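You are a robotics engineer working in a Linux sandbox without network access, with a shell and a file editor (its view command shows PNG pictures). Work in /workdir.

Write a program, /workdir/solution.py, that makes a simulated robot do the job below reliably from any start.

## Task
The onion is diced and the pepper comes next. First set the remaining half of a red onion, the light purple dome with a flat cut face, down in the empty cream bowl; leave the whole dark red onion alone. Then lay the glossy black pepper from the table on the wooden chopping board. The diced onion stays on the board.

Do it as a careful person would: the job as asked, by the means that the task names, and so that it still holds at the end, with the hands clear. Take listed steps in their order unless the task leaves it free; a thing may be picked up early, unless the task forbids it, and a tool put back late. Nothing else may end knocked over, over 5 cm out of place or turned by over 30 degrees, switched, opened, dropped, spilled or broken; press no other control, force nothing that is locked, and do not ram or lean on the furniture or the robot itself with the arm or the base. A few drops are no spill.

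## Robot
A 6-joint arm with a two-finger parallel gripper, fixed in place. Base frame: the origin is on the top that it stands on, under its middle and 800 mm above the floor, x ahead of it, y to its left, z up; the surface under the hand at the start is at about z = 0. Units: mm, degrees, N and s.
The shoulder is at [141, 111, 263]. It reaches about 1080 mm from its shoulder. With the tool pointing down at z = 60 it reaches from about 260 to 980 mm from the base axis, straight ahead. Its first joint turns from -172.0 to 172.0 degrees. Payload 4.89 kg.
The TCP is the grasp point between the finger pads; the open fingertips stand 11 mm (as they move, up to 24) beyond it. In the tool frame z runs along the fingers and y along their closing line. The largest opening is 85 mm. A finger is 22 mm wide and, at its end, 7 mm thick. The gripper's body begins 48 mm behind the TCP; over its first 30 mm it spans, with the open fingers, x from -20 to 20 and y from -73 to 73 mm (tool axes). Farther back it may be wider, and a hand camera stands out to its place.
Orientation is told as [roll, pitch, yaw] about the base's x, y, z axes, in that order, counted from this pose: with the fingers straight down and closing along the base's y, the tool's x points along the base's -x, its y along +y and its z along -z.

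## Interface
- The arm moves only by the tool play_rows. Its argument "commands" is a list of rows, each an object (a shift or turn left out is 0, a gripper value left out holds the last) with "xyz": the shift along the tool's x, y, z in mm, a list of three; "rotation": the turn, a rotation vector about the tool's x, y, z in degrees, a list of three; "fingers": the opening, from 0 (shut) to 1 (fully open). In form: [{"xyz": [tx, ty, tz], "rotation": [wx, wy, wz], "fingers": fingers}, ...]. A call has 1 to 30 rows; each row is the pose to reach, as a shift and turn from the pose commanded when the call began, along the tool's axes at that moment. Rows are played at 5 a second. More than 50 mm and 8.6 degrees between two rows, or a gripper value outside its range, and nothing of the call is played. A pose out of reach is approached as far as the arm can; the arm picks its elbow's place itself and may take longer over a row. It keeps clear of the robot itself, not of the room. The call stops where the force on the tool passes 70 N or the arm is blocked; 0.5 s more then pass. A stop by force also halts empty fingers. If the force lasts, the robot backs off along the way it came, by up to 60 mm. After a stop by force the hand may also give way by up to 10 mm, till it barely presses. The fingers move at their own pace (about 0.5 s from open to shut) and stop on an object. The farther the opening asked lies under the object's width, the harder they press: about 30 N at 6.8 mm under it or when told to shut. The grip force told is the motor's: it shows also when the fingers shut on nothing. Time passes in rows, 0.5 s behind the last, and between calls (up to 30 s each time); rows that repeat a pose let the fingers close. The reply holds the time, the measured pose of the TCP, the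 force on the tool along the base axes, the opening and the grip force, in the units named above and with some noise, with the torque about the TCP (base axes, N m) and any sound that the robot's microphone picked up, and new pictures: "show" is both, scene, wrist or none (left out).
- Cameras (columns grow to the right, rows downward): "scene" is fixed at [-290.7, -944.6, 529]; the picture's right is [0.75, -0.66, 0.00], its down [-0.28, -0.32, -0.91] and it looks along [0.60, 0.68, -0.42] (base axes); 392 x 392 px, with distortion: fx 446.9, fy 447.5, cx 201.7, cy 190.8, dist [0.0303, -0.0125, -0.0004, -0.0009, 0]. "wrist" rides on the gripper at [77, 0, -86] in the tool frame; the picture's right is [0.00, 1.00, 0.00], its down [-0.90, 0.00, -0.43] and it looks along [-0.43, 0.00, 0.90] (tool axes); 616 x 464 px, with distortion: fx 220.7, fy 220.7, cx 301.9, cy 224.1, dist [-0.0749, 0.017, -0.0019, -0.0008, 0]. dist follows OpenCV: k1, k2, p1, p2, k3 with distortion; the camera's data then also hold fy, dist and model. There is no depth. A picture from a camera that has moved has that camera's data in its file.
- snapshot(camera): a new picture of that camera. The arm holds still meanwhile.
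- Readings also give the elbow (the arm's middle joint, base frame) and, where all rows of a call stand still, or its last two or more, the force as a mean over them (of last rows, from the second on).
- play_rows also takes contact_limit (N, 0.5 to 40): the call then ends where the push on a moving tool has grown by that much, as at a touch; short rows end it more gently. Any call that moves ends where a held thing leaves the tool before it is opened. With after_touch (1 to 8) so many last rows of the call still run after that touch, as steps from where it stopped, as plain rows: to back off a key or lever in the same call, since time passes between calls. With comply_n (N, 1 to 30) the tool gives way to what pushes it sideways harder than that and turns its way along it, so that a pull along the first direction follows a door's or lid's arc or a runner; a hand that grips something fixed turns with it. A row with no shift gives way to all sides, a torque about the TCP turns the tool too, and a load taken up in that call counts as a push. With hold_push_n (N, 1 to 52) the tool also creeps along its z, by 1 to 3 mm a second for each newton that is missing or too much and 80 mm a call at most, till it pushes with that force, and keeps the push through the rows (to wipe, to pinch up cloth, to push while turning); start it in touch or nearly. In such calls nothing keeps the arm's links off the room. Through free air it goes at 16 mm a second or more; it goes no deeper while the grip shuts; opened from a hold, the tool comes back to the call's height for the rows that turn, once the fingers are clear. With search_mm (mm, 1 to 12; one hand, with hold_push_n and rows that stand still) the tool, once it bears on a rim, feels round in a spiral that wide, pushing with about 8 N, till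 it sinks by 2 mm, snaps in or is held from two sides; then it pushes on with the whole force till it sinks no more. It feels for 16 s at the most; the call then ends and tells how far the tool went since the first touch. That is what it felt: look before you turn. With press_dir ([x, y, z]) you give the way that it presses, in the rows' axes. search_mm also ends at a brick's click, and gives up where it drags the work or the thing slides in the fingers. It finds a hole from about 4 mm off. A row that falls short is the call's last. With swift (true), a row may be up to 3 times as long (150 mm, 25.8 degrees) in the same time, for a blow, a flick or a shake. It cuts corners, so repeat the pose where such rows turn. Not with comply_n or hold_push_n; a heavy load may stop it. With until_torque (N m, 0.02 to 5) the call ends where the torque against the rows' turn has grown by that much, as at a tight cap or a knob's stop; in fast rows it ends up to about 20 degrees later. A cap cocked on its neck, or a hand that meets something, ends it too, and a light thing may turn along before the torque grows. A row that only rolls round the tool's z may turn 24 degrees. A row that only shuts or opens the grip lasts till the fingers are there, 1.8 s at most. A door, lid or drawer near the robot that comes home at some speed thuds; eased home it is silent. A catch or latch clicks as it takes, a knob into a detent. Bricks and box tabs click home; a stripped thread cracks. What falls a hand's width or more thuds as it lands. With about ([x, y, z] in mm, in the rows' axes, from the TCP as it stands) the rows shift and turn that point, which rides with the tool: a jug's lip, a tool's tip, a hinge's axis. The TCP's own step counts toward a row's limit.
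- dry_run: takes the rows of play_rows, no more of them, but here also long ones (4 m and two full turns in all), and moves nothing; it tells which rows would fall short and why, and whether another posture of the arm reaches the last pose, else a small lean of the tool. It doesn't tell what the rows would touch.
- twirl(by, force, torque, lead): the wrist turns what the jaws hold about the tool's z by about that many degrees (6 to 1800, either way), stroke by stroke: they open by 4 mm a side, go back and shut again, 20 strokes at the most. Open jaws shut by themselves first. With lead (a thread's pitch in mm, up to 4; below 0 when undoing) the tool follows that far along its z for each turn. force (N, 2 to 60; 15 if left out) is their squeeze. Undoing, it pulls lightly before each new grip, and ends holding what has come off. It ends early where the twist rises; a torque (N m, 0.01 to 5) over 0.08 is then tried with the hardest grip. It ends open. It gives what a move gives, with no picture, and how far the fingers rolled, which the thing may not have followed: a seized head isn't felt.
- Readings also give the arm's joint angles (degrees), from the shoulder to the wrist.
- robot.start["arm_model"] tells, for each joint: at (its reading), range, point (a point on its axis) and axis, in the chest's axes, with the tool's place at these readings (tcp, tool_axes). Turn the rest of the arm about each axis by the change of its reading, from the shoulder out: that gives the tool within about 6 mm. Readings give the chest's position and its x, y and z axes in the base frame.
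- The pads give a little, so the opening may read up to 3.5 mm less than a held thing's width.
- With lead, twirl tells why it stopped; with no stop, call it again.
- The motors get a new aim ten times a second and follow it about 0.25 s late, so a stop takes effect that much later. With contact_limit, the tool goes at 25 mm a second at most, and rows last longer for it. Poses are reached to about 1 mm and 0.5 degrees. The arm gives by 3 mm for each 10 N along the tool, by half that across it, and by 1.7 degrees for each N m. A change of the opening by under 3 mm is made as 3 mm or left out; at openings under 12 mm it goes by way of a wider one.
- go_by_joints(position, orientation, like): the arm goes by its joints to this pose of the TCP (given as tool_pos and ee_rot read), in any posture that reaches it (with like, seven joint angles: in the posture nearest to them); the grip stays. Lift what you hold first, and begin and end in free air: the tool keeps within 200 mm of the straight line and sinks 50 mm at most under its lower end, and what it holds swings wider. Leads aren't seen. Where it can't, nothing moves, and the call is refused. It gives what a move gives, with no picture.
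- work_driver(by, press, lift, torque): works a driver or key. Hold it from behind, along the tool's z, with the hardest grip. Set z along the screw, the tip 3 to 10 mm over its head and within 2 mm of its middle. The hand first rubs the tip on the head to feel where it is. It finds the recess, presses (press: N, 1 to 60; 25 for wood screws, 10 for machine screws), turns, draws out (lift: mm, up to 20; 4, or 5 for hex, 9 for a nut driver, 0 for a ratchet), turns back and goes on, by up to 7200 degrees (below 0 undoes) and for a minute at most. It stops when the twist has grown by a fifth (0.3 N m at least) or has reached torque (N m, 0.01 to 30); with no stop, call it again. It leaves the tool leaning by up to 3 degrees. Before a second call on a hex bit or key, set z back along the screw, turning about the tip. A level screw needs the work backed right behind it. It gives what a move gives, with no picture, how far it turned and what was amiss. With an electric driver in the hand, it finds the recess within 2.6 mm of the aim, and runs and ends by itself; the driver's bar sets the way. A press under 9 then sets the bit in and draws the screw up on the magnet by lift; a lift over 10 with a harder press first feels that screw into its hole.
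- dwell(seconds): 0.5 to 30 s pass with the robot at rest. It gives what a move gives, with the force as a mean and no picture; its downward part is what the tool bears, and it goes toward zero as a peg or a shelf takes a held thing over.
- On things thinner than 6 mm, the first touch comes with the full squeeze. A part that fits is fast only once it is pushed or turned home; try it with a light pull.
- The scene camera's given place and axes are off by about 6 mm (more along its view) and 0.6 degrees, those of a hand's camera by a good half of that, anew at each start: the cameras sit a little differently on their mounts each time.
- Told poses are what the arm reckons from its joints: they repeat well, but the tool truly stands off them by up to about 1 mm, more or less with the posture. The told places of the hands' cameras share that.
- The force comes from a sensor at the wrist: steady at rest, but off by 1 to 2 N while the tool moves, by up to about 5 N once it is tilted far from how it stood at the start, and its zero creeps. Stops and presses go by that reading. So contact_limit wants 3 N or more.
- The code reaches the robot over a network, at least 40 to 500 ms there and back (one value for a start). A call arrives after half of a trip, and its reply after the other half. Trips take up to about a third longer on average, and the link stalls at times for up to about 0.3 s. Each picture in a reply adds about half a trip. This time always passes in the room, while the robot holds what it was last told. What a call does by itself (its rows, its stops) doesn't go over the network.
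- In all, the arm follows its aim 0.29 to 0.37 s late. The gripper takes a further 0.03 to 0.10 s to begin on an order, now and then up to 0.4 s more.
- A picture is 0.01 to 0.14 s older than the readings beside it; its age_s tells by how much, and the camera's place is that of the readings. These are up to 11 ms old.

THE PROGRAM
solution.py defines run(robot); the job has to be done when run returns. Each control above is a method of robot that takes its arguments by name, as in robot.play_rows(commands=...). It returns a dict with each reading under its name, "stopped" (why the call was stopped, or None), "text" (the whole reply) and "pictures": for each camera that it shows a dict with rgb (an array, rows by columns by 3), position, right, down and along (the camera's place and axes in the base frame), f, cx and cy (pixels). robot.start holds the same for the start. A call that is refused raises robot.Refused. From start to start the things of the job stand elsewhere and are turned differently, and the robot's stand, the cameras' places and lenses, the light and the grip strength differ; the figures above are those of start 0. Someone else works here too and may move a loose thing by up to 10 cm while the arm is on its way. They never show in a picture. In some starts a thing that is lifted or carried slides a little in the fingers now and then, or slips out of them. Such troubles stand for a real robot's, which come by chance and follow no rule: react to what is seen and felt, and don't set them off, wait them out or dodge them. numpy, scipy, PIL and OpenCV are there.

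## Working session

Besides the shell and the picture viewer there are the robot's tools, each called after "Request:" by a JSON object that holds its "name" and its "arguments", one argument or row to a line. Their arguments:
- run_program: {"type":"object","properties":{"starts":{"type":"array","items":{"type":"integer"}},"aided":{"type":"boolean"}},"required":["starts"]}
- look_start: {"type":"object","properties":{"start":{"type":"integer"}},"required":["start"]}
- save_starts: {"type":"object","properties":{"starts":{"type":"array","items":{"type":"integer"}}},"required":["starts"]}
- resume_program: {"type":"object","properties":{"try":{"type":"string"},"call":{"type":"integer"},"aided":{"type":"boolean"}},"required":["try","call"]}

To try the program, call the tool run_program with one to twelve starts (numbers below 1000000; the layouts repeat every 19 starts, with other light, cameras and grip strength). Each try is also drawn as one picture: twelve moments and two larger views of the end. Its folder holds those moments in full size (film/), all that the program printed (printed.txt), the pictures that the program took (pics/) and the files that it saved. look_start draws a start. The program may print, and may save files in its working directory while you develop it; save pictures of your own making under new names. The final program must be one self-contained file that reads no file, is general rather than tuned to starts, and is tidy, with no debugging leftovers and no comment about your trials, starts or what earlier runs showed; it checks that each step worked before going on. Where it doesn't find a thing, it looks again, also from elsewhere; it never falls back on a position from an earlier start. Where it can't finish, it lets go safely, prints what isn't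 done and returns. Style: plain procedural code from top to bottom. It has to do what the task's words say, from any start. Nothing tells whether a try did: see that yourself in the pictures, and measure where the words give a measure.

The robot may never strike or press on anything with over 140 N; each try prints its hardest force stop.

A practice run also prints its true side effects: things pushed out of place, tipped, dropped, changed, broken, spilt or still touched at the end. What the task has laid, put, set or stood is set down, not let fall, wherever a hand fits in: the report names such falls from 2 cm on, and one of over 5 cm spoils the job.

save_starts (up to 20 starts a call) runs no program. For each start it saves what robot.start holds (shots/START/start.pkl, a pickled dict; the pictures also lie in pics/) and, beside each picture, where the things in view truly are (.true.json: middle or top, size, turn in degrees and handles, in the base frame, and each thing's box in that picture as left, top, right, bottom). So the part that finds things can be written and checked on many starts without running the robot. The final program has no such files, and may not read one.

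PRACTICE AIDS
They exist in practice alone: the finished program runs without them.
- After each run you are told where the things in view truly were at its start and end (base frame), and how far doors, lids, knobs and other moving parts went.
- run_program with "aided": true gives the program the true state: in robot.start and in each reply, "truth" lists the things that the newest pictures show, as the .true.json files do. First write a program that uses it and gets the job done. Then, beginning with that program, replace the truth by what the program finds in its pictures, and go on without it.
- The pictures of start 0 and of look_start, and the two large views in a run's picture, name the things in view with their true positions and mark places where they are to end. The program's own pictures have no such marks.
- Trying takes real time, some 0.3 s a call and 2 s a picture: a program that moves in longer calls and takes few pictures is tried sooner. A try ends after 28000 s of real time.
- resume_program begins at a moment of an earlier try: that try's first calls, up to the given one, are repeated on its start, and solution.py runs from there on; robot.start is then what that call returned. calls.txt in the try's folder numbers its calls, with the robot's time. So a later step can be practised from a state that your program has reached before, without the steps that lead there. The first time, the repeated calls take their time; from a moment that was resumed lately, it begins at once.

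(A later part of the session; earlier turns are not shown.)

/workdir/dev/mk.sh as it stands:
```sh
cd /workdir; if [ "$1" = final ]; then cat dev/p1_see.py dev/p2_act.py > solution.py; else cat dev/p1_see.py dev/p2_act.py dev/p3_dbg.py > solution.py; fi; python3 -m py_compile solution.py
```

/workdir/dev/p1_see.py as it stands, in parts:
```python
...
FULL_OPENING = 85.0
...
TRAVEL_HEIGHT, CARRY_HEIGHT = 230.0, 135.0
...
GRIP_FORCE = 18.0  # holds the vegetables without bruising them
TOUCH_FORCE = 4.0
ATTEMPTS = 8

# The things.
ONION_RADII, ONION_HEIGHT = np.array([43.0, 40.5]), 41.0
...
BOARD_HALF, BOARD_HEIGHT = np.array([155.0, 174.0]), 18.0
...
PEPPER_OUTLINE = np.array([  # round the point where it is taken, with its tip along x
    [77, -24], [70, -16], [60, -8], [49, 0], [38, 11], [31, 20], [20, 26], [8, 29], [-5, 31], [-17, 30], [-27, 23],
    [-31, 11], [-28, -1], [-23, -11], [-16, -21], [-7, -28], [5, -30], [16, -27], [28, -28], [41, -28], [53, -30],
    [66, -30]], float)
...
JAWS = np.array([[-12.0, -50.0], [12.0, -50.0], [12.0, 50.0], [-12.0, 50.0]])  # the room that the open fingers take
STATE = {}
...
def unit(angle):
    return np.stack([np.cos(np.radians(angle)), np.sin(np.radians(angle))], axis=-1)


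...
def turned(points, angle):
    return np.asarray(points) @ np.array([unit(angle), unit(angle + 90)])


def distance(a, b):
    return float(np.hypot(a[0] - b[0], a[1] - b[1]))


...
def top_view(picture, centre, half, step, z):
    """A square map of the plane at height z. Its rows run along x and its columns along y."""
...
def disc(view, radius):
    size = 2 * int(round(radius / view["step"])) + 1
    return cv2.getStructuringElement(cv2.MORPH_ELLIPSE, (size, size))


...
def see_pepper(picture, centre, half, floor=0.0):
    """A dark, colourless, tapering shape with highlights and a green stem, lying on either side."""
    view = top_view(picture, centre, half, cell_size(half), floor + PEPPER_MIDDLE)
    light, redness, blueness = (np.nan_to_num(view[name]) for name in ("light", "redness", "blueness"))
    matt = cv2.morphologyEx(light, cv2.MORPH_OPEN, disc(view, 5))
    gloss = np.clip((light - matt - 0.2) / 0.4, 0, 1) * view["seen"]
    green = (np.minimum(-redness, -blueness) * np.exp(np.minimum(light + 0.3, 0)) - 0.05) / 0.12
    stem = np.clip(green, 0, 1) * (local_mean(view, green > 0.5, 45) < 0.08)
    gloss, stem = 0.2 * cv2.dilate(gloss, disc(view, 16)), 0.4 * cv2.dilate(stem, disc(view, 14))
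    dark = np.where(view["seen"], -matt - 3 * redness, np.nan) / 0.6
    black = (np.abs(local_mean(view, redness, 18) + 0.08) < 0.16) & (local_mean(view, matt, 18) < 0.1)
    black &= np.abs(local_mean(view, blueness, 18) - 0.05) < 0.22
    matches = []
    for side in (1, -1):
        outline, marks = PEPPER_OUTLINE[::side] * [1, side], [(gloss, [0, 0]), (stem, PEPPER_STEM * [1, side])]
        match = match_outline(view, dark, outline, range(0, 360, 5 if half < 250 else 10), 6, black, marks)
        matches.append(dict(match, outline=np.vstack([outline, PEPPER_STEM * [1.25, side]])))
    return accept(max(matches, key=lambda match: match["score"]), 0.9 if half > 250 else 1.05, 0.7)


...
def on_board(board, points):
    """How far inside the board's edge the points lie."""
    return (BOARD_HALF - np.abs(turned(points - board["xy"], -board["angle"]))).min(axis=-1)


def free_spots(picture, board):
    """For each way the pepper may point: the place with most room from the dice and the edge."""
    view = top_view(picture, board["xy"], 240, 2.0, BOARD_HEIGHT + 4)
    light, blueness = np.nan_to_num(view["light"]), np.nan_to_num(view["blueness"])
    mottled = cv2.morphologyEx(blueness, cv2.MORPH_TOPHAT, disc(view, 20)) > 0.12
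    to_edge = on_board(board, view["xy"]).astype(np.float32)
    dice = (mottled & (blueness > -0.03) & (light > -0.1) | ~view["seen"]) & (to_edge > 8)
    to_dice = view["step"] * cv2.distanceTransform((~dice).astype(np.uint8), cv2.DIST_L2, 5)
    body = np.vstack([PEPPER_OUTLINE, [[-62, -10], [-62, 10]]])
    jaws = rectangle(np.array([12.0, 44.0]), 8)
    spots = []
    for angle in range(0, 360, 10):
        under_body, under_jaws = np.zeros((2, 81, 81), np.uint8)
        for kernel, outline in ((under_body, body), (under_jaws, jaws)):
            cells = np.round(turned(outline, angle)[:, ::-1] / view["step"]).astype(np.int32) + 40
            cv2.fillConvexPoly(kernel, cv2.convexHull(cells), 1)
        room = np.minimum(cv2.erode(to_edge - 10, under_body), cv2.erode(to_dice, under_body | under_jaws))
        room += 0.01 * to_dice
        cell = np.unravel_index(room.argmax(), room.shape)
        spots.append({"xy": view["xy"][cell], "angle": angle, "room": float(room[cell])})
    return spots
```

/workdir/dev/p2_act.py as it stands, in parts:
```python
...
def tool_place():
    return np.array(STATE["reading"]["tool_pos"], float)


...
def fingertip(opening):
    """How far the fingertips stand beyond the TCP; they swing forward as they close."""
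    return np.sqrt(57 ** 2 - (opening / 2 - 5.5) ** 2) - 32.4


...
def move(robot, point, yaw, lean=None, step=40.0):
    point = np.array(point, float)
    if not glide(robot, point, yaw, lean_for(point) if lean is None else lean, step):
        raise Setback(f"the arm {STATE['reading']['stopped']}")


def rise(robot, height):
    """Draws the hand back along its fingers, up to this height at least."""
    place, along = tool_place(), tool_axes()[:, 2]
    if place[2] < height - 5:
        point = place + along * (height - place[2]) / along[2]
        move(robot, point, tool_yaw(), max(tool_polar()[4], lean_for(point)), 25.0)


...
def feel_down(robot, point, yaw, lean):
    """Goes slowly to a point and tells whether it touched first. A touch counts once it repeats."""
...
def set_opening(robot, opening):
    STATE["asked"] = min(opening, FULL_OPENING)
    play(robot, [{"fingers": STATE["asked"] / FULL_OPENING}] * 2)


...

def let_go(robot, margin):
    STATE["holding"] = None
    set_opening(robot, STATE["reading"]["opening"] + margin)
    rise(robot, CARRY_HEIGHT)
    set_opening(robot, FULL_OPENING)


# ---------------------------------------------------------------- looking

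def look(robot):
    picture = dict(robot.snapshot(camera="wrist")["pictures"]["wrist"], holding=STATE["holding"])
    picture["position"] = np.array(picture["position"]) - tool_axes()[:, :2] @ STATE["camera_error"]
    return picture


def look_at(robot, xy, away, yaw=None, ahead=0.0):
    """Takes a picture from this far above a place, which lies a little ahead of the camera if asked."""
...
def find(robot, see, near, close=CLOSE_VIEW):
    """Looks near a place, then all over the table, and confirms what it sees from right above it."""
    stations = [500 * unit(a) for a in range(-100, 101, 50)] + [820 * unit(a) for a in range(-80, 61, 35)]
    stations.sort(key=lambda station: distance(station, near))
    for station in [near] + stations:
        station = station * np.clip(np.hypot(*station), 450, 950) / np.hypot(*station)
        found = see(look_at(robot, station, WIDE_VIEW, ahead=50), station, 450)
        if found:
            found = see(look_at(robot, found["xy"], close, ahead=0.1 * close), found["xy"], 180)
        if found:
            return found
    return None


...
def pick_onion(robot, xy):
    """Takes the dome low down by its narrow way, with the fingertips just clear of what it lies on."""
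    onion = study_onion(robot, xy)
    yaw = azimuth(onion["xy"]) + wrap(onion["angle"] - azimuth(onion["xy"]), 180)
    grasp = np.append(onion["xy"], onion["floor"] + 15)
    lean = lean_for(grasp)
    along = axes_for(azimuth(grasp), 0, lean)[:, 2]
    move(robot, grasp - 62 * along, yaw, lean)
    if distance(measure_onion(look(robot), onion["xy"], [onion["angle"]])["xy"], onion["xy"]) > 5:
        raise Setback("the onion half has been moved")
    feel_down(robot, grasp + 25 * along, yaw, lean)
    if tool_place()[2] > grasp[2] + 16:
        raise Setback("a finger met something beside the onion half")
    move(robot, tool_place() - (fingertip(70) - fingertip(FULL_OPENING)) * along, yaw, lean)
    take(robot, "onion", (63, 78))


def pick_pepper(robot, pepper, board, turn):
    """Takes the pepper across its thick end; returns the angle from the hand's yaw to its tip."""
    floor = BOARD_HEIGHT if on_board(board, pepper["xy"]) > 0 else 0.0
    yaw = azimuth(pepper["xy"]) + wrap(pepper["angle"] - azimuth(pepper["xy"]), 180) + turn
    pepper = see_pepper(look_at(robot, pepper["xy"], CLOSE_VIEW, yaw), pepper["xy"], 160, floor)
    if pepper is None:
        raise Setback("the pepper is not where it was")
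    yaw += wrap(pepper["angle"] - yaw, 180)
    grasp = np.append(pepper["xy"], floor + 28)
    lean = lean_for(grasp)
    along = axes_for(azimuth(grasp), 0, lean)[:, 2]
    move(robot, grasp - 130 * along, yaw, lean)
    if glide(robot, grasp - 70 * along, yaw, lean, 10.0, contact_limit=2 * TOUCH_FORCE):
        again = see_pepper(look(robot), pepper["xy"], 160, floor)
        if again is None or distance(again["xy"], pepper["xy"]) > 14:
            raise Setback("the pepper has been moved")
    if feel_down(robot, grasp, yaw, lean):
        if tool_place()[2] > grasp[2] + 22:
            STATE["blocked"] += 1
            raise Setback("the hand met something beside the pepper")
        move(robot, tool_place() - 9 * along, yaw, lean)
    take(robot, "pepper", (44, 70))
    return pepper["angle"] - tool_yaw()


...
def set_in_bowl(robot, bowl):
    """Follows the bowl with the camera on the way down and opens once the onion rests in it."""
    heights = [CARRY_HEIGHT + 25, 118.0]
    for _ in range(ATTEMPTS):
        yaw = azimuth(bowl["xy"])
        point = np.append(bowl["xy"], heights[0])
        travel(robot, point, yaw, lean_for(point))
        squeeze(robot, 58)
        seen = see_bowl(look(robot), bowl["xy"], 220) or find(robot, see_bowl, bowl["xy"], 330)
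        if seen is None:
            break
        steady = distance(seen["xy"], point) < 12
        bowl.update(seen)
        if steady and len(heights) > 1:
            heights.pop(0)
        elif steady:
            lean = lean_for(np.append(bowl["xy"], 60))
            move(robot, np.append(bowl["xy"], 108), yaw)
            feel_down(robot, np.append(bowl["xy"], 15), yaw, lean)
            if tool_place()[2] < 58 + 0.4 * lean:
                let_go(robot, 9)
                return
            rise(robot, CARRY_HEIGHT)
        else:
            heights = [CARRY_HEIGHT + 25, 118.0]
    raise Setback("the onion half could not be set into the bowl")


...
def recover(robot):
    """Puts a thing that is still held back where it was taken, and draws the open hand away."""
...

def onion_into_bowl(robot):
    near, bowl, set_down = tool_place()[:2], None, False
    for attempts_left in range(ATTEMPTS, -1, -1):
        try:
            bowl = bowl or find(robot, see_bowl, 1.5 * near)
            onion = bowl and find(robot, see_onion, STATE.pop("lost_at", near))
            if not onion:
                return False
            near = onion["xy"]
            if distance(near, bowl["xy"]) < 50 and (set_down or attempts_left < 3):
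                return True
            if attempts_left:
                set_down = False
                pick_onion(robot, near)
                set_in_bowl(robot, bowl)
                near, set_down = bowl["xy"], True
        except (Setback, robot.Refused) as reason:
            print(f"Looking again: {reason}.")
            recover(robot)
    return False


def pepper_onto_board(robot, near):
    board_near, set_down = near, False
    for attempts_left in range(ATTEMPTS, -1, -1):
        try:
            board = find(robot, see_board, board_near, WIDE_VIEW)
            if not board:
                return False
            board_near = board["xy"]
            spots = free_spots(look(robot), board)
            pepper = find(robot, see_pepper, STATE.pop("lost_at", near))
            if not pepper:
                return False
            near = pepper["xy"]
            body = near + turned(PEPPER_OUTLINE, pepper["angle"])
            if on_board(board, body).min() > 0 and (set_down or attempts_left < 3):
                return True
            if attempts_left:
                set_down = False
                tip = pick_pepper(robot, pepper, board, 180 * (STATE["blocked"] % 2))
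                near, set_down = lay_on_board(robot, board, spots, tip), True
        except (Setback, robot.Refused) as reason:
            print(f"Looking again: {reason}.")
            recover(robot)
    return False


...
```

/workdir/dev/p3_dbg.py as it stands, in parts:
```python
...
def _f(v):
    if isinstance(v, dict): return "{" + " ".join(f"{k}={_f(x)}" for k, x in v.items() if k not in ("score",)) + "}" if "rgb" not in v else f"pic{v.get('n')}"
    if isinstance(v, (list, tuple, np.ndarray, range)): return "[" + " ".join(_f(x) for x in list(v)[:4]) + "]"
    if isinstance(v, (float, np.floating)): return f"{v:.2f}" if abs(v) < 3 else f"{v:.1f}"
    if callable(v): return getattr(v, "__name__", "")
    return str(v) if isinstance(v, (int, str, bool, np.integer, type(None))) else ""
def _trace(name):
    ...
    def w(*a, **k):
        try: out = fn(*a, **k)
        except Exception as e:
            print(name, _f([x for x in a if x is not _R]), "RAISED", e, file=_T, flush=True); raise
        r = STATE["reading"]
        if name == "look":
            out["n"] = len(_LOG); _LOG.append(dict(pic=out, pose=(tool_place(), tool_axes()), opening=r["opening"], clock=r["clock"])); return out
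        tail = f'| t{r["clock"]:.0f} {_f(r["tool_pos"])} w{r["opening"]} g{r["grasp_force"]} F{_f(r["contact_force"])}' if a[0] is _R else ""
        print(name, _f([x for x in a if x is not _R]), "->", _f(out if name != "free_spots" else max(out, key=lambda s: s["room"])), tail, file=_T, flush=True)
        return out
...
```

```bash
cd /workdir; python3 - <<'E'
s=open("dev/p1_see.py").read()
s=s.replace('0.9 if half > 250 else 1.05, 0.7)','0.9 if half > 250 else 1.15, 0.7)').replace("0.4 * cv2.dilate(stem, disc(view, 14))","0.4 * cv2.dilate(stem, disc(view, 18))")
s=s.replace("def free_spots(picture, board):","def free_spots(board, outline):").replace('view = top_view(picture, board["xy"], 240','view = top_view(board["picture"], board["xy"], 240')
old=s[s.index("    body = np.vstack([PEPPER_OUTLINE"):s.index("        room = np.minimum(")]
new='''    spots = []
    for angle in range(0, 360, 10):
        under_body, under_jaws = np.zeros((2, 81, 81), np.uint8)
        for kernel, points in ((under_body, outline), (under_jaws, JAWS * [1.0, 0.88])):
            cells = np.round(turned(points, angle)[:, ::-1] / view["step"]).astype(np.int32) + 40
            cv2.fillConvexPoly(kernel, cv2.convexHull(cells), 1)
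'''
s=s.replace(old,new).replace("np.zeros((2, 81, 81), np.uint8)","np.zeros((2, 91, 91), np.uint8)").replace("astype(np.int32) + 40","astype(np.int32) + 45")
open("dev/p1_see.py","w").write(s)

s=open("dev/p2_act.py").read()
old=s[s.index("def let_go"):s.index("# ---------------------------------------------------------------- looking")]
new='''def let_go(robot, margin):
    """Opens a little and draws the hand out. Fingers that spread against something come up first."""
    STATE["holding"] = None
    wanted = min(STATE["reading"]["opening"] + margin, FULL_OPENING)
    for _ in range(4):
        set_opening(robot, wanted)
        if STATE["reading"]["opening"] > wanted - 2.5:
            break
        set_opening(robot, STATE["reading"]["opening"] - 1)
        rise(robot, tool_place()[2] + 6)
    rise(robot, CARRY_HEIGHT)
    set_opening(robot, FULL_OPENING)


'''
s=s.replace(old,new)
s=s.replace('''            found = see(look_at(robot, found["xy"], close, ahead=0.1 * close), found["xy"], 180)
        if found:
            return found
''','''            picture = look_at(robot, found["xy"], close, ahead=0.1 * close)
            found = see(picture, found["xy"], 180)
            if found:
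                return dict(found, picture=picture)
''')
s=s.replace('''    move(robot, tool_place() - (fingertip(70) - fingertip(FULL_OPENING)) * along, yaw, lean)
''','''    floor = BOARD_HEIGHT if tool_place()[2] > BOARD_HEIGHT + 7 else 0.0
    back = max(fingertip(70) - fingertip(FULL_OPENING), floor + ONION_GRASP - tool_place()[2])
    move(robot, tool_place() - back * along, yaw, lean)
''')
s=s.replace('''    grasp = np.append(pepper["xy"], floor + 28)
''','''    places = [pepper["xy"] + shift * unit(pepper["angle"]) for shift in (0, -4, 4, -8, 8)]
    off_edge = (xy for xy in places if on_board(board, xy + turned(JAWS, yaw)).max() < -4)
    grasp = np.append(next(off_edge, pepper["xy"]), floor + PEPPER_GRASP)
''')
s=s.replace('distance(again["xy"], pepper["xy"]) > 14','distance(again["xy"], pepper["xy"]) > 16')
s=s.replace('''            feel_down(robot, np.append(bowl["xy"], 15), yaw, lean)
            if tool_place()[2] < 58 + 0.4 * lean:
                let_go(robot, 9)
''','''            feel_down(robot, np.append(bowl["xy"], BOWL_DEEPEST + 0.3 * lean), yaw, lean)
            if tool_place()[2] < 58 + 0.4 * lean:
                let_go(robot, 6.5)
''')
old=s[s.index("def onion_into_bowl"):s.index("def pepper_onto_board")]
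new='''def onion_into_bowl(robot):
    near, bowl_near, set_down = tool_place()[:2], 1.5 * tool_place()[:2], False
    for attempts_left in range(ATTEMPTS, -1, -1):
        try:
            bowl = find(robot, see_bowl, bowl_near)
            if not bowl:
                return False
            bowl_near = bowl["xy"]
            if bowl["filled"] > 0.12 and (set_down or attempts_left < 3):
                return True
            onion = find(robot, see_onion, STATE.pop("lost_at", near))
            if not onion:
                return False
            near = onion["xy"]
            if attempts_left:
                set_down = False
                pick_onion(robot, near)
                bowl_near = near = set_in_bowl(robot, bowl)
                set_down = True
        except (Setback, robot.Refused) as reason:
            print(f"Looking again: {reason}.")
            recover(robot)
    return False


'''
s=s.replace(old,new)
s=s.replace('''                let_go(robot, 6.5)
                return
''','''                let_go(robot, 6.5)
                return bowl["xy"]
''')
s=s.replace('''            spots = free_spots(look(robot), board)
''','')
s=s.replace('body = near + turned(PEPPER_OUTLINE, pepper["angle"])','body = near + turned(pepper["outline"][:-1], pepper["angle"])')
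s=s.replace('''                tip = pick_pepper(robot, pepper, board, 180 * (STATE["blocked"] % 2))
''','''                spots = free_spots(board, pepper["outline"])
                tip = pick_pepper(robot, pepper, board, 180 * (STATE["blocked"] % 2))
''')
open("dev/p2_act.py","w").write(s)
s=open("dev/p1_see.py").read()
s=s.replace('''TOUCH_FORCE = 4.0
''','''TOUCH_FORCE = 4.0
ONION_GRASP, PEPPER_GRASP = 20.5, 28.0  # the TCP's height above what they lie on
BOWL_DEEPEST = 36.0  # any lower, and the fingers' knuckles would meet the bowl's rim
''')
open("dev/p1_see.py","w").write(s)
s=open("dev/p3_dbg.py").read()
s=s.replace('if k not in ("score",)','if k not in ("score","outline","picture")').replace('_f([x for x in a if x is not _R]), "->"','_f([x for x in a if x is not _R][:1 if name == "free_spots" else 9]), "->"')
open("dev/p3_dbg.py","w").write(s)
E
sh dev/mk.sh; cat > dev/brief.sh <<'E'
# compact view of the contact steps of runs
for d in "$@"; do echo "== $d"; grep -E "RAISED|^feel_down|^squeeze \[(63|44)|^let_go|^free_spots|^camera" $d/trace.txt | sed -E 's/free_spots.*-> /spot /; s/\[\[[^]]*\] /[/' | cut -c1-120; done
E
```

```text
(no output)
```

Request:
{"name": "run_program", "arguments": {
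  "starts": [24,30,31,32,33,34,35,36,37]
}}

```text
start 24: the program ran to its end; ended at 141 s after 82 calls; force stops 0; side effects: none; picture: runs/011_start24/film.png
truly, at the start (base frame, mm): onion half middle [548.0, -349.0, 38.0], turned 131.0 degrees; cereal bowl middle [1006.0, -125.0, 34.0], turned 115.0 degrees; poblano pepper middle [409.0, -547.0, 25.0], turned -170.0 degrees; chopping board top [609.0, -306.0, 18.0], turned -180.0 degrees; celery stick middle [267.0, -318.0, 38.0], turned 178.0 degrees; onion piece middle [562.0, -278.0, 31.0], turned 179.0 degrees; enamel bowl middle [256.0, -321.0, 49.0], turned -180.0 degrees; onion piece middle [557.0, -294.0, 21.0], turned -180.0 degrees; onion piece middle [582.0, -261.0, 30.0], turned -175.0 degrees; onion piece middle [566.0, -268.0, 22.0], turned -180.0 degrees; onion piece middle [589.0, -240.0, 32.0], turned 179.0 degrees; onion piece middle [594.0, -300.0, 35.0], turned 180.0 degrees; onion piece middle [572.0, -217.0, 23.0], turned -180.0 degrees; onion piece middle [575.0, -223.0, 23.0], turned -180.0 degrees; onion piece middle [606.0, -260.0, 36.0], turned 178.0 degrees; onion piece middle [577.0, -228.0, 23.0], turned -180.0 degrees
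truly, at the end (base frame, mm): onion half middle [1009.0, -127.0, 37.0], turned 75.0 degrees; cereal bowl middle [1006.0, -125.0, 34.0], turned 115.0 degrees; poblano pepper middle [516.0, -365.0, 43.0], turned 101.0 degrees; chopping board top [609.0, -306.0, 18.0], turned -180.0 degrees; onion piece middle [603.0, -371.0, 28.0], turned 179.0 degrees; onion piece middle [603.0, -347.0, 29.0], turned -180.0 degrees; onion piece middle [614.0, -351.0, 31.0], turned 157.0 degrees; onion piece middle [602.0, -352.0, 27.0], turned 180.0 degrees; onion piece middle [593.0, -387.0, 21.0], turned -180.0 degrees; onion piece middle [619.0, -373.0, 29.0], turned 178.0 degrees; onion piece middle [608.0, -334.0, 31.0], turned -180.0 degrees; onion piece middle [596.0, -322.0, 31.0], turned 179.0 degrees; onion piece middle [596.0, -367.0, 21.0], turned 179.0 degrees; onion piece middle [599.0, -362.0, 21.0], turned 180.0 degrees; onion piece middle [617.0, -361.0, 27.0], turned 179.0 degrees; onion piece middle [610.0, -379.0, 22.0], turned 180.0 degrees
truly, parts that move: kitchen scale tare button slides from 0 (shut) to 2 (open) mm: -0 at the start, -0 to -0 on the way, -0 at the end
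Done: the onion half is in the bowl and the pepper lies on the board.

start 30: the program ran to its end; ended at 172 s after 96 calls; force stops 0; side effects: none; picture: runs/011_start30/film.png
truly, at the start (base frame, mm): onion half middle [548.0, -349.0, 38.0], turned 131.0 degrees; cereal bowl middle [849.0, 35.0, 34.0], turned -152.0 degrees; poblano pepper middle [362.0, -559.0, 25.0], turned 2.0 degrees; chopping board top [609.0, -306.0, 18.0], turned -180.0 degrees; enamel bowl middle [256.0, -321.0, 49.0], turned -180.0 degrees; celery stick middle [267.0, -318.0, 38.0], turned 178.0 degrees; celery stick middle [253.0, -366.0, 8.0], turned -179.0 degrees; celery stick middle [248.0, -338.0, 8.0], turned 179.0 degrees; celery stick middle [256.0, -270.0, 8.0], turned 178.0 degrees; measuring jug middle [130.0, -660.0, 73.0], turned 20.0 degrees; casserole lid middle [-120.0, -420.0, 135.0], turned -100.0 degrees; dutch oven middle [-120.0, -420.0, 56.0], turned -100.0 degrees; onion piece middle [551.0, -269.0, 27.0], turned -178.0 degrees; onion piece middle [562.0, -278.0, 31.0], turned 179.0 degrees; onion piece middle [557.0, -294.0, 21.0], turned -180.0 degrees
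truly, at the end (base frame, mm): onion half middle [848.0, 35.0, 37.0], turned 84.0 degrees; cereal bowl middle [849.0, 35.0, 34.0], turned -152.0 degrees; poblano pepper middle [523.0, -361.0, 43.0], turned 98.0 degrees; chopping board top [609.0, -306.0, 18.0], turned -180.0 degrees; onion piece middle [603.0, -371.0, 28.0], turned 179.0 degrees; onion piece middle [603.0, -347.0, 29.0], turned -180.0 degrees; onion piece middle [614.0, -351.0, 31.0], turned 157.0 degrees; onion piece middle [608.0, -334.0, 31.0], turned -180.0 degrees; onion piece middle [602.0, -352.0, 27.0], turned 180.0 degrees; onion piece middle [619.0, -373.0, 29.0], turned 178.0 degrees; onion piece middle [596.0, -323.0, 31.0], turned 179.0 degrees; onion piece middle [617.0, -361.0, 27.0], turned 179.0 degrees; onion piece middle [603.0, -332.0, 28.0], turned -180.0 degrees; onion piece middle [593.0, -387.0, 21.0], turned 180.0 degrees; onion piece middle [597.0, -367.0, 21.0], turned 180.0 degrees; onion piece middle [617.0, -315.0, 34.0], turned -179.0 degrees
truly, parts that move: dial turns from 0 (shut) to 355 (open) degrees: 0 at the start, 0 to 0 on the way, 0 at the end; kitchen scale tare button slides from 0 (shut) to 2 (open) mm: -0 at the start, -0 to -0 on the way, -0 at the end
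Done: the onion half is in the bowl and the pepper lies on the board.

start 31: the program ran to its end; ended at 142 s after 87 calls; force stops 0; side effects: none; picture: runs/011_start31/film.png
truly, at the start (base frame, mm): onion half middle [448.0, -449.0, 38.0], turned 131.0 degrees; cereal bowl middle [793.0, -209.0, 34.0], turned 35.0 degrees; poblano pepper middle [349.0, -591.0, 26.0], turned -179.0 degrees; chopping board top [509.0, -406.0, 18.0], turned -180.0 degrees
truly, at the end (base frame, mm): onion half middle [794.0, -207.0, 37.0], turned -113.0 degrees; cereal bowl middle [793.0, -209.0, 34.0], turned 35.0 degrees; poblano pepper middle [421.0, -468.0, 43.0], turned 96.0 degrees; chopping board top [509.0, -406.0, 18.0], turned 180.0 degrees; onion piece middle [503.0, -471.0, 28.0], turned 180.0 degrees; onion piece middle [503.0, -447.0, 29.0], turned -180.0 degrees; onion piece middle [493.0, -487.0, 21.0], turned -180.0 degrees; onion piece middle [519.0, -473.0, 29.0], turned 178.0 degrees; onion piece middle [514.0, -451.0, 31.0], turned 157.0 degrees; onion piece middle [502.0, -452.0, 27.0], turned 180.0 degrees; onion piece middle [497.0, -467.0, 21.0], turned 177.0 degrees; onion piece middle [508.0, -434.0, 31.0], turned -180.0 degrees; onion piece middle [510.0, -479.0, 22.0], turned 180.0 degrees; onion piece middle [517.0, -461.0, 27.0], turned 179.0 degrees; onion piece middle [499.0, -461.0, 21.0], turned 179.0 degrees; onion piece middle [496.0, -423.0, 31.0], turned 179.0 degrees
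Done: the onion half is in the bowl and the pepper lies on the board.

start 32: the program ran to its end; ended at 162 s after 97 calls; force stops 0; side effects: none; picture: runs/011_start32/film.png
truly, at the start (base frame, mm): onion half middle [398.0, -449.0, 38.0], turned 131.0 degrees; cereal bowl middle [746.0, -73.0, 34.0], turned -17.0 degrees; poblano pepper middle [299.0, -591.0, 26.0], turned -179.0 degrees; chopping board top [459.0, -406.0, 18.0], turned -180.0 degrees; celery stick middle [117.0, -418.0, 38.0], turned 178.0 degrees; enamel bowl middle [106.0, -421.0, 49.0], turned -180.0 degrees; celery stick middle [103.0, -466.0, 8.0], turned -179.0 degrees; celery stick middle [98.0, -438.0, 8.0], turned 179.0 degrees; celery stick middle [106.0, -370.0, 8.0], turned 178.0 degrees; onion piece middle [412.0, -378.0, 31.0], turned 179.0 degrees; onion piece middle [407.0, -394.0, 21.0], turned -180.0 degrees; onion piece middle [416.0, -368.0, 22.0], turned -180.0 degrees; onion piece middle [444.0, -400.0, 35.0], turned 180.0 degrees; onion piece middle [432.0, -361.0, 30.0], turned -175.0 degrees; onion piece middle [443.0, -486.0, 21.0], turned -180.0 degrees; onion piece middle [453.0, -471.0, 28.0], turned 179.0 degrees
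truly, at the end (base frame, mm): onion half middle [745.0, -73.0, 37.0], turned 84.0 degrees; cereal bowl middle [746.0, -73.0, 34.0], turned -17.0 degrees; poblano pepper middle [370.0, -468.0, 43.0], turned 96.0 degrees; chopping board top [459.0, -406.0, 18.0], turned 180.0 degrees; onion piece middle [453.0, -471.0, 28.0], turned 179.0 degrees; onion piece middle [453.0, -447.0, 29.0], turned -180.0 degrees; onion piece middle [443.0, -486.0, 21.0], turned -180.0 degrees; onion piece middle [464.0, -451.0, 31.0], turned 157.0 degrees; onion piece middle [452.0, -452.0, 27.0], turned 180.0 degrees; onion piece middle [469.0, -473.0, 29.0], turned 178.0 degrees; onion piece middle [447.0, -467.0, 21.0], turned 180.0 degrees; onion piece middle [458.0, -434.0, 31.0], turned -180.0 degrees; onion piece middle [449.0, -462.0, 21.0], turned 180.0 degrees; onion piece middle [460.0, -479.0, 22.0], turned 180.0 degrees; onion piece middle [467.0, -461.0, 27.0], turned 179.0 degrees; onion piece middle [446.0, -422.0, 31.0], turned 179.0 degrees
truly, parts that move: kitchen scale tare button slides from 0 (shut) to 2 (open) mm: -0 at the start, -0 to -0 on the way, -0 at the end
Done: the onion half is in the bowl and the pepper lies on the board.

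start 33: the program ran to its end; ended at 188 s after 121 calls; force stops 0; side effects: none; picture: runs/011_start33/film.png
truly, at the start (base frame, mm): onion half middle [398.0, -399.0, 38.0], turned 131.0 degrees; cereal bowl middle [877.0, -266.0, 34.0], turned -173.0 degrees; poblano pepper middle [217.0, -624.0, 25.0], turned -133.0 degrees; chopping board top [459.0, -356.0, 18.0], turned -180.0 degrees; onion piece middle [531.0, -232.0, 20.0], turned 65.0 degrees; onion piece middle [514.0, -230.0, 20.0], turned 125.0 degrees; onion piece middle [537.0, -246.0, 19.0], turned 139.0 degrees; onion piece middle [557.0, -250.0, 19.0], turned 147.0 degrees; onion piece middle [519.0, -240.0, 20.0], turned -41.0 degrees; onion piece middle [568.0, -261.0, 20.0], turned 5.0 degrees; onion piece middle [541.0, -258.0, 20.0], turned -43.0 degrees; onion piece middle [496.0, -248.0, 23.0], turned -180.0 degrees; onion piece middle [523.0, -260.0, 21.0], turned 180.0 degrees; onion piece middle [492.0, -246.0, 23.0], turned -180.0 degrees; onion piece middle [561.0, -270.0, 20.0], turned -128.0 degrees; onion piece middle [500.0, -253.0, 23.0], turned -180.0 degrees
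truly, at the end (base frame, mm): onion half middle [875.0, -263.0, 38.0], turned -95.0 degrees; cereal bowl middle [876.0, -266.0, 34.0], turned -173.0 degrees; poblano pepper middle [367.0, -425.0, 43.0], turned -51.0 degrees; chopping board top [459.0, -356.0, 18.0], turned -180.0 degrees; onion piece middle [453.0, -420.0, 28.0], turned 177.0 degrees; onion piece middle [443.0, -437.0, 21.0], turned 180.0 degrees; onion piece middle [469.0, -423.0, 29.0], turned 178.0 degrees; onion piece middle [467.0, -452.0, 21.0], turned -180.0 degrees; onion piece middle [461.0, -441.0, 21.0], turned -180.0 degrees; onion piece middle [460.0, -429.0, 22.0], turned 180.0 degrees; onion piece middle [446.0, -415.0, 21.0], turned 178.0 degrees; onion piece middle [453.0, -397.0, 29.0], turned 179.0 degrees; onion piece middle [464.0, -401.0, 31.0], turned 157.0 degrees; onion piece middle [453.0, -402.0, 27.0], turned 178.0 degrees; onion piece middle [467.0, -429.0, 22.0], turned 180.0 degrees; onion piece middle [467.0, -411.0, 27.0], turned 178.0 degrees
truly, parts that move: kitchen scale tare button slides from 0 (shut) to 2 (open) mm: -0 at the start, -0 to -0 on the way, -0 at the end
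Looking again: the onion slipped out of the fingers.
Done: the onion half is in the bowl and the pepper lies on the board.

start 34: the program ran to its end; ended at 250 s after 128 calls; force stops 0; side effects: none; picture: runs/011_start34/film.png
truly, at the start (base frame, mm): onion half middle [448.0, -399.0, 38.0], turned 131.0 degrees; cereal bowl middle [884.0, -258.0, 34.0], turned -126.0 degrees; poblano pepper middle [243.0, -594.0, 25.0], turned -4.0 degrees; chopping board top [509.0, -356.0, 18.0], turned -180.0 degrees; celery stick middle [167.0, -368.0, 38.0], turned 178.0 degrees; enamel bowl middle [156.0, -371.0, 49.0], turned -180.0 degrees; celery stick middle [153.0, -416.0, 8.0], turned -179.0 degrees; onion piece middle [493.0, -436.0, 21.0], turned -180.0 degrees; celery stick middle [148.0, -388.0, 8.0], turned 179.0 degrees; onion piece middle [503.0, -421.0, 28.0], turned 179.0 degrees; onion piece middle [496.0, -372.0, 31.0], turned 180.0 degrees; onion piece middle [462.0, -328.0, 31.0], turned 179.0 degrees; onion piece middle [457.0, -344.0, 21.0], turned -180.0 degrees; onion piece middle [517.0, -452.0, 21.0], turned -180.0 degrees; onion piece middle [494.0, -350.0, 35.0], turned 180.0 degrees; onion piece middle [451.0, -319.0, 27.0], turned -178.0 degrees
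truly, at the end (base frame, mm): onion half middle [884.0, -257.0, 38.0], turned -106.0 degrees; cereal bowl middle [884.0, -258.0, 34.0], turned -126.0 degrees; poblano pepper middle [421.0, -411.0, 43.0], turned 101.0 degrees; chopping board top [509.0, -356.0, 18.0], turned -180.0 degrees; onion piece middle [503.0, -421.0, 28.0], turned 179.0 degrees; onion piece middle [503.0, -397.0, 29.0], turned -180.0 degrees; onion piece middle [514.0, -401.0, 31.0], turned 157.0 degrees; onion piece middle [502.0, -402.0, 27.0], turned -180.0 degrees; onion piece middle [518.0, -423.0, 29.0], turned 178.0 degrees; onion piece middle [493.0, -436.0, 21.0], turned -180.0 degrees; onion piece middle [508.0, -384.0, 31.0], turned 180.0 degrees; onion piece middle [495.0, -373.0, 31.0], turned 179.0 degrees; onion piece middle [497.0, -417.0, 21.0], turned 180.0 degrees; onion piece middle [517.0, -411.0, 27.0], turned 178.0 degrees; onion piece middle [499.0, -412.0, 21.0], turned 180.0 degrees; onion piece middle [503.0, -382.0, 28.0], turned -180.0 degrees
truly, parts that move: kitchen scale tare button slides from 0 (shut) to 2 (open) mm: -0 at the start, -0 to -0 on the way, -0 at the end
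Looking again: the onion slipped out of the fingers.
Done: the onion half is in the bowl and the pepper lies on the board.

start 35: the program ran to its end; ended at 141 s after 90 calls; force stops 0; side effects: none; picture: runs/011_start35/film.png
truly, at the start (base frame, mm): onion half middle [498.0, -399.0, 38.0], turned 131.0 degrees; cereal bowl middle [881.0, 14.0, 34.0], turned 158.0 degrees; poblano pepper middle [262.0, -668.0, 25.0], turned -56.0 degrees; chopping board top [559.0, -356.0, 18.0], turned -180.0 degrees; onion piece middle [512.0, -328.0, 31.0], turned 179.0 degrees; onion piece middle [544.0, -350.0, 35.0], turned 180.0 degrees; onion piece middle [501.0, -319.0, 27.0], turned -178.0 degrees; onion piece middle [546.0, -372.0, 31.0], turned 180.0 degrees; onion piece middle [515.0, -337.0, 24.0], turned 176.0 degrees; onion piece middle [537.0, -354.0, 28.0], turned -179.0 degrees; onion piece middle [568.0, -330.0, 38.0], turned -179.0 degrees; onion piece middle [532.0, -311.0, 30.0], turned -175.0 degrees; onion piece middle [556.0, -310.0, 36.0], turned 178.0 degrees; onion piece middle [507.0, -344.0, 21.0], turned -180.0 degrees; onion piece middle [489.0, -313.0, 22.0], turned -180.0 degrees; onion piece middle [538.0, -335.0, 26.0], turned -172.0 degrees
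truly, at the end (base frame, mm): onion half middle [881.0, 13.0, 37.0], turned 82.0 degrees; cereal bowl middle [881.0, 14.0, 34.0], turned 159.0 degrees; poblano pepper middle [465.0, -424.0, 43.0], turned -60.0 degrees; chopping board top [559.0, -356.0, 18.0], turned -180.0 degrees; onion piece middle [553.0, -421.0, 28.0], turned 179.0 degrees; onion piece middle [543.0, -436.0, 21.0], turned -180.0 degrees; onion piece middle [569.0, -423.0, 29.0], turned 178.0 degrees; onion piece middle [561.0, -441.0, 21.0], turned -180.0 degrees; onion piece middle [567.0, -452.0, 21.0], turned -180.0 degrees; onion piece middle [560.0, -429.0, 22.0], turned 180.0 degrees; onion piece middle [553.0, -397.0, 29.0], turned -180.0 degrees; onion piece middle [564.0, -401.0, 31.0], turned 157.0 degrees; onion piece middle [547.0, -417.0, 21.0], turned 180.0 degrees; onion piece middle [552.0, -402.0, 27.0], turned 180.0 degrees; onion piece middle [567.0, -429.0, 22.0], turned 180.0 degrees; onion piece middle [567.0, -411.0, 27.0], turned 179.0 degrees
truly, parts that move: kitchen scale tare button slides from 0 (shut) to 2 (open) mm: -0 at the start, -0 to -0 on the way, -0 at the end
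Done: the onion half is in the bowl and the pepper lies on the board.

start 36: the program ran to its end; ended at 191 s after 102 calls; force stops 0; side effects: none; picture: runs/011_start36/film.png
truly, at the start (base frame, mm): onion half middle [398.0, -449.0, 38.0], turned 131.0 degrees; cereal bowl middle [813.0, -286.0, 34.0], turned 21.0 degrees; poblano pepper middle [187.0, -674.0, 25.0], turned -138.0 degrees; chopping board top [459.0, -406.0, 18.0], turned -180.0 degrees; onion piece middle [468.0, -380.0, 38.0], turned -179.0 degrees; onion piece middle [456.0, -360.0, 36.0], turned 178.0 degrees; onion piece middle [435.0, -377.0, 35.0], turned -174.0 degrees; onion piece middle [474.0, -359.0, 36.0], turned 178.0 degrees; onion piece middle [444.0, -400.0, 35.0], turned 180.0 degrees; onion piece middle [444.0, -377.0, 32.0], turned -171.0 degrees; onion piece middle [465.0, -375.0, 32.0], turned -178.0 degrees; onion piece middle [439.0, -340.0, 32.0], turned 179.0 degrees; onion piece middle [451.0, -406.0, 31.0], turned 180.0 degrees; onion piece middle [432.0, -361.0, 30.0], turned -175.0 degrees; onion piece middle [463.0, -390.0, 30.0], turned 176.0 degrees; onion piece middle [412.0, -378.0, 31.0], turned 179.0 degrees
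truly, at the end (base frame, mm): onion half middle [814.0, -285.0, 37.0], turned -109.0 degrees; cereal bowl middle [813.0, -286.0, 34.0], turned 21.0 degrees; poblano pepper middle [368.0, -461.0, 43.0], turned -51.0 degrees; chopping board top [459.0, -406.0, 18.0], turned -180.0 degrees; onion piece middle [453.0, -471.0, 28.0], turned 179.0 degrees; onion piece middle [443.0, -486.0, 21.0], turned -180.0 degrees; onion piece middle [469.0, -473.0, 29.0], turned 178.0 degrees; onion piece middle [453.0, -447.0, 29.0], turned -180.0 degrees; onion piece middle [464.0, -451.0, 31.0], turned 157.0 degrees; onion piece middle [452.0, -452.0, 27.0], turned 180.0 degrees; onion piece middle [447.0, -467.0, 21.0], turned 180.0 degrees; onion piece middle [460.0, -479.0, 22.0], turned 180.0 degrees; onion piece middle [461.0, -491.0, 21.0], turned -180.0 degrees; onion piece middle [467.0, -502.0, 21.0], turned -180.0 degrees; onion piece middle [467.0, -461.0, 27.0], turned 179.0 degrees; onion piece middle [449.0, -462.0, 21.0], turned 180.0 degrees
truly, parts that move: kitchen scale tare button slides from 0 (shut) to 2 (open) mm: -0 at the start, -0 to -0 on the way, -0 at the end
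Looking again: the onion half has been moved.
Done: the onion half is in the bowl and the pepper lies on the board.

start 37: the program ran to its end; ended at 142 s after 91 calls; force stops 0; side effects: none; picture: runs/011_start37/film.png
truly, at the start (base frame, mm): onion half middle [348.0, -449.0, 38.0], turned 131.0 degrees; cereal bowl middle [689.0, -49.0, 34.0], turned 96.0 degrees; poblano pepper middle [117.0, -686.0, 25.0], turned 110.0 degrees; chopping board top [409.0, -406.0, 18.0], turned -180.0 degrees; onion piece middle [414.0, -451.0, 31.0], turned 158.0 degrees; onion piece middle [403.0, -447.0, 29.0], turned -180.0 degrees; onion piece middle [396.0, -422.0, 31.0], turned 180.0 degrees; onion piece middle [403.0, -471.0, 28.0], turned 179.0 degrees; onion piece middle [394.0, -400.0, 35.0], turned 180.0 degrees; onion piece middle [439.0, -430.0, 34.0], turned -177.0 degrees; onion piece middle [402.0, -452.0, 27.0], turned 180.0 degrees; onion piece middle [418.0, -473.0, 29.0], turned 179.0 degrees; onion piece middle [418.0, -414.0, 31.0], turned 180.0 degrees; onion piece middle [401.0, -406.0, 31.0], turned 180.0 degrees; onion piece middle [417.0, -461.0, 27.0], turned 180.0 degrees; onion piece middle [425.0, -440.0, 29.0], turned 179.0 degrees
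truly, at the end (base frame, mm): onion half middle [689.0, -46.0, 38.0], turned -102.0 degrees; cereal bowl middle [689.0, -49.0, 34.0], turned 96.0 degrees; poblano pepper middle [322.0, -470.0, 43.0], turned 99.0 degrees; chopping board top [409.0, -406.0, 18.0], turned 180.0 degrees; onion piece middle [403.0, -471.0, 28.0], turned 179.0 degrees; onion piece middle [393.0, -486.0, 21.0], turned -180.0 degrees; onion piece middle [403.0, -447.0, 29.0], turned 180.0 degrees; onion piece middle [419.0, -473.0, 29.0], turned 178.0 degrees; onion piece middle [402.0, -452.0, 27.0], turned 179.0 degrees; onion piece middle [414.0, -451.0, 31.0], turned 157.0 degrees; onion piece middle [397.0, -466.0, 21.0], turned 178.0 degrees; onion piece middle [410.0, -479.0, 22.0], turned 180.0 degrees; onion piece middle [399.0, -461.0, 21.0], turned 178.0 degrees; onion piece middle [408.0, -434.0, 31.0], turned -180.0 degrees; onion piece middle [417.0, -461.0, 27.0], turned 178.0 degrees; onion piece middle [411.0, -491.0, 21.0], turned 180.0 degrees
truly, parts that move: kitchen scale tare button slides from 0 (shut) to 2 (open) mm: -0 at the start, -0 to -0 on the way, -0 at the end
Done: the onion half is in the bowl and the pepper lies on the board.
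```

```bash
cd /workdir; for s in 33 34; do echo == $s; grep -v "see_onion.* 160\]\|^measure_onion" runs/011_start$s/trace.txt | awk '/^study_onion/{p=1} /^match_board/{p=0} p' | cut -c1-150; done; grep -h "^squeeze \[44\|^let_go \[6\|^feel_down.* 3[69]\.[0-9]\]" runs/011_*/trace.txt | sed -E 's/\[\[[^]]*\] /[/' | cut -c1-120
```

```text
== 33
study_onion [[397.8 -393.1]] -> {xy=[399.1 -398.4] floor=20.1 angle=50} | t34 [348.2 -455.2 134.7] w85.2 g0.0 F[0.70 -0.20 0.50]
feel_down [[399.1 -398.4 10.1] -130.0 0] -> True | t41 [399.1 -398.5 28.9] w85.2 g0.5 F[0.50 -0.40 1.70]
squeeze [63] -> True | t46 [399.3 -398.2 39.3] w74.0 g15.3 F[0.00 0.00 3.4]
squeeze [57] -> True | t48 [399.0 -398.6 134.3] w74.0 g14.6 F[-0.10 0.00 -1.20]
take [onion [63 78]] -> None | t48 [399.0 -398.6 134.3] w74.0 g14.6 F[-0.10 0.00 -1.20]
recover [] -> None | t54 [735.1 -345.1 172.2] w83.6 g0.1 F[0.60 0.00 0.10]
see_bowl [pic9 [876.5 -267.9] 450] -> {xy=[876.5 -267.9] angle=0 fit=1.00 share=1.00 filled=0.00} 
see_bowl [pic10 [876.5 -267.9] 180] -> {xy=[878.0 -266.4] angle=0 fit=1.00 share=1.00 filled=0.00} 
see_onion [pic11 [735.2 -345.4] 450] -> {xy=[699.2 -375.4] angle=0 fit=1.01 share=1.00} 
see_onion [pic12 [699.2 -375.4] 180] -> {xy=[696.2 -378.4] angle=0 fit=1.06 share=1.00} 
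study_onion [[696.2 -378.4]] -> {xy=[693.9 -374.9] floor=13.4 angle=110} | t69 [720.4 -447.1 128.1] w83.6 g0.0 F[0.60 -0.20 0.70]
feel_down [[693.9 -374.9 3.4] -70.0 0] -> True | t77 [694.0 -375.0 13.9] w83.6 g0.4 F[0.90 -0.80 2.80]
squeeze [63] -> True | t82 [694.0 -374.6 20.1] w76.0 g16.5 F[0.30 0.40 2.90]
squeeze [57] -> True | t86 [693.2 -375.7 134.6] w74.0 g18.9 F[0.80 -0.20 -1.00]
take [onion [63 78]] -> None | t86 [693.2 -375.7 134.6] w74.0 g18.9 F[0.80 -0.20 -1.00]
squeeze [58] -> True | t88 [877.5 -266.5 160.7] w74.0 g18.2 F[0.00 -0.30 -1.30]
see_bowl [pic16 [878.0 -266.4] 220] -> {xy=[876.1 -266.4] angle=0 fit=1.00 share=0.58 filled=0.00} 
squeeze [58] -> True | t90 [876.6 -266.9 117.8] w74.0 g19.1 F[0.10 0.20 -1.20]
see_bowl [pic17 [876.1 -266.4] 220] -> {xy=[878.0 -264.6] angle=0 fit=1.00 share=0.52 filled=0.00} 
feel_down [[878.0 -264.6 36.0] -16.9 0] -> False | t95 [878.3 -264.7 36.7] w74.0 g18.6 F[1.80 -1.10 0.80]
let_go [6.5] -> None | t99 [878.4 -264.5 135.0] w85.2 g0.0 F[0.30 -0.40 -0.20]
see_bowl [pic18 [878.0 -264.6] 450] -> {xy=[875.0 -264.6] angle=0 fit=1.00 share=1.00 filled=0.65} 
see_bowl [pic19 [875.0 -264.6] 180] -> {xy=[876.5 -266.1] angle=0 fit=1.00 share=1.00 filled=0.55} 
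== 34
study_onion [[449.3 -390.1]] -> {xy=[448.8 -398.5] floor=20.9 angle=40} | t50 [505.4 -353.9 141.4] w85.3 g0.1 F[-0.10 -1.10 -0.10]
feel_down [[448.8 -398.5 10.9] 40.0 0] -> True | t59 [449.2 -399.1 29.0] w85.3 g0.5 F[-0.20 -1.20 1.90]
squeeze [63] -> True | t67 [449.0 -399.2 39.0] w70.6 g20.3 F[-0.60 -0.50 3.0]
squeeze [57] -> True | t70 [449.0 -398.7 134.3] w69.5 g17.6 F[0.90 0.10 -0.90]
take [onion [63 78]] -> None | t70 [449.0 -398.7 134.3] w69.5 g17.6 F[0.90 0.10 -0.90]
recover [] -> None | t78 [778.0 -320.5 173.0] w85.3 g0.2 F[0.70 -1.20 -0.80]
see_bowl [pic10 [879.8 -257.3] 450] -> {xy=[885.8 -260.3] angle=0 fit=1.00 share=1.00 filled=0.00} 
see_bowl [pic11 [885.8 -260.3] 180] -> {xy=[884.3 -257.3] angle=0 fit=0.98 share=1.00 filled=0.00} 
see_onion [pic12 [778.4 -320.7] 450] -> {xy=[718.4 -317.7] angle=0 fit=0.78 share=1.00} 
see_onion [pic13 [718.4 -317.7] 180] -> {xy=[719.9 -316.2] angle=0 fit=0.91 share=1.00} 
study_onion [[719.9 -316.2]] -> {xy=[717.4 -310.4] floor=9.2 angle=110} | t95 [744.5 -384.2 122.3] w85.3 g0.0 F[0.50 0.40 0.80]
feel_down [[717.4 -310.4 -0.79] -70.0 0] -> True | t106 [718.2 -310.7 11.0] w85.3 g0.0 F[1.10 -1.00 2.50]
squeeze [63] -> True | t114 [717.2 -310.4 21.4] w69.5 g17.3 F[1.10 0.30 2.00]
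squeeze [57] -> True | t116 [716.9 -310.2 134.0] w69.5 g16.7 F[0.70 -1.10 -1.90]
take [onion [63 78]] -> None | t116 [716.9 -310.2 134.0] w69.5 g16.7 F[0.70 -1.10 -1.90]
squeeze [58] -> True | t119 [883.7 -256.2 160.1] w69.5 g16.9 F[0.20 -0.70 -1.20]
see_bowl [pic17 [884.3 -257.3] 220] -> {xy=[886.2 -255.5] angle=0 fit=0.97 share=0.58 filled=0.00} 
squeeze [58] -> True | t121 [886.9 -256.4 118.2] w69.5 g16.4 F[0.70 -1.80 -0.90]
see_bowl [pic18 [886.2 -255.5] 220] -> {xy=[884.3 -257.3] angle=0 fit=0.96 share=0.54 filled=0.00} 
feel_down [[884.3 -257.3 36.0] -16.1 0] -> True | t129 [884.7 -256.9 38.7] w69.5 g16.9 F[0.60 -1.10 1.60]
let_go [6.5] -> None | t134 [884.7 -256.8 134.9] w85.3 g0.0 F[-0.10 -0.90 -0.70]
see_bowl [pic19 [884.3 -257.3] 450] -> {xy=[884.3 -260.3] angle=0 fit=0.98 share=1.00 filled=0.56} 
see_bowl [pic20 [884.3 -260.3] 180] -> {xy=[884.3 -257.3] angle=0 fit=1.00 share=1.00 filled=0.44} 
feel_down [-7.1 11] -> False | t67 [1008.0 -126.2 39.8] w73.5 g18.3 F[2.70 -0.10 0.10]
let_go [6.5] -> None | t72 [988.6 -124.2 135.1] w85.2 g0.0 F[0.60 0.30 -1.00]
squeeze [44] -> True | t112 [398.2 -553.0 29.0] w58.5 g14.2 F[0.10 0.20 2.70]
feel_down [2.48 0] -> True | t93 [848.0 36.7 39.1] w73.2 g18.6 F[-0.40 -0.70 0.10]
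let_go [6.5] -> None | t98 [847.8 36.9 135.2] w85.2 g0.0 F[-0.50 -0.20 -0.90]
squeeze [44] -> True | t140 [372.9 -555.4 29.0] w57.3 g19.9 F[-0.20 0.90 3.2]
feel_down [-14.8 0] -> True | t70 [792.6 -207.3 38.5] w73.6 g18.8 F[-0.70 0.30 1.10]
let_go [6.5] -> None | t74 [792.7 -207.7 134.9] w84.9 g0.0 F[-0.40 0.20 -0.20]
squeeze [44] -> True | t114 [333.6 -594.1 29.1] w57.5 g19.5 F[-0.50 0.80 4.3]
feel_down [-5.6 0] -> True | t90 [746.2 -71.4 42.2] w68.8 g18.0 F[0.10 0.30 0.90]
let_go [6.5] -> None | t95 [746.2 -71.4 135.6] w85.1 g0.1 F[0.00 0.50 -0.70]
squeeze [44] -> True | t133 [283.3 -593.2 28.6] w58.4 g14.2 F[0.00 0.00 0.40]
feel_down [-16.9 0] -> False | t95 [878.3 -264.7 36.7] w74.0 g18.6 F[1.80 -1.10 0.80]
let_go [6.5] -> None | t99 [878.4 -264.5 135.0] w85.2 g0.0 F[0.30 -0.40 -0.20]
squeeze [44] -> True | t162 [207.9 -630.3 28.5] w58.0 g17.1 F[0.90 0.30 4.0]
feel_down [-16.1 0] -> True | t129 [884.7 -256.9 38.7] w69.5 g16.9 F[0.60 -1.10 1.60]
let_go [6.5] -> None | t134 [884.7 -256.8 134.9] w85.3 g0.0 F[-0.10 -0.90 -0.70]
squeeze [44] -> True | t214 [250.3 -595.5 29.8] w57.6 g17.6 F[0.30 0.10 5.2]
feel_down [0.88 0] -> True | t74 [881.3 15.3 38.7] w72.8 g18.8 F[0.60 -0.50 1.10]
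let_go [6.5] -> None | t78 [881.2 15.4 134.7] w85.1 g0.1 F[0.80 -0.10 0.40]
squeeze [44] -> True | t115 [269.6 -677.2 28.7] w58.0 g17.7 F[0.50 0.80 4.2]
feel_down [-19.4 0] -> True | t106 [813.1 -285.9 43.1] w70.0 g18.2 F[0.70 0.20 1.00]
let_go [6.5] -> None | t112 [812.9 -285.7 135.0] w85.2 g0.2 F[-0.30 0.00 -0.50]
squeeze [44] -> True | t159 [172.3 -684.1 29.4] w57.6 g17.5 F[-0.60 0.90 3.3]
feel_down [-3.9 0] -> True | t76 [688.4 -47.6 38.6] w73.3 g17.8 F[0.10 -0.50 0.20]
let_go [6.5] -> None | t80 [688.7 -48.0 134.6] w85.1 g0.0 F[-0.20 0.60 -0.40]
squeeze [44] -> True | t117 [110.6 -667.3 29.0] w58.1 g18.0 F[0.00 0.60 2.80]
```

```bash
cd /workdir; sh dev/mk.sh; cat >> solution.py <<'E'
ONION_GRASP = 16.0
def pepper_onto_board(robot, near): return True
E
```

```text
(no output)
```

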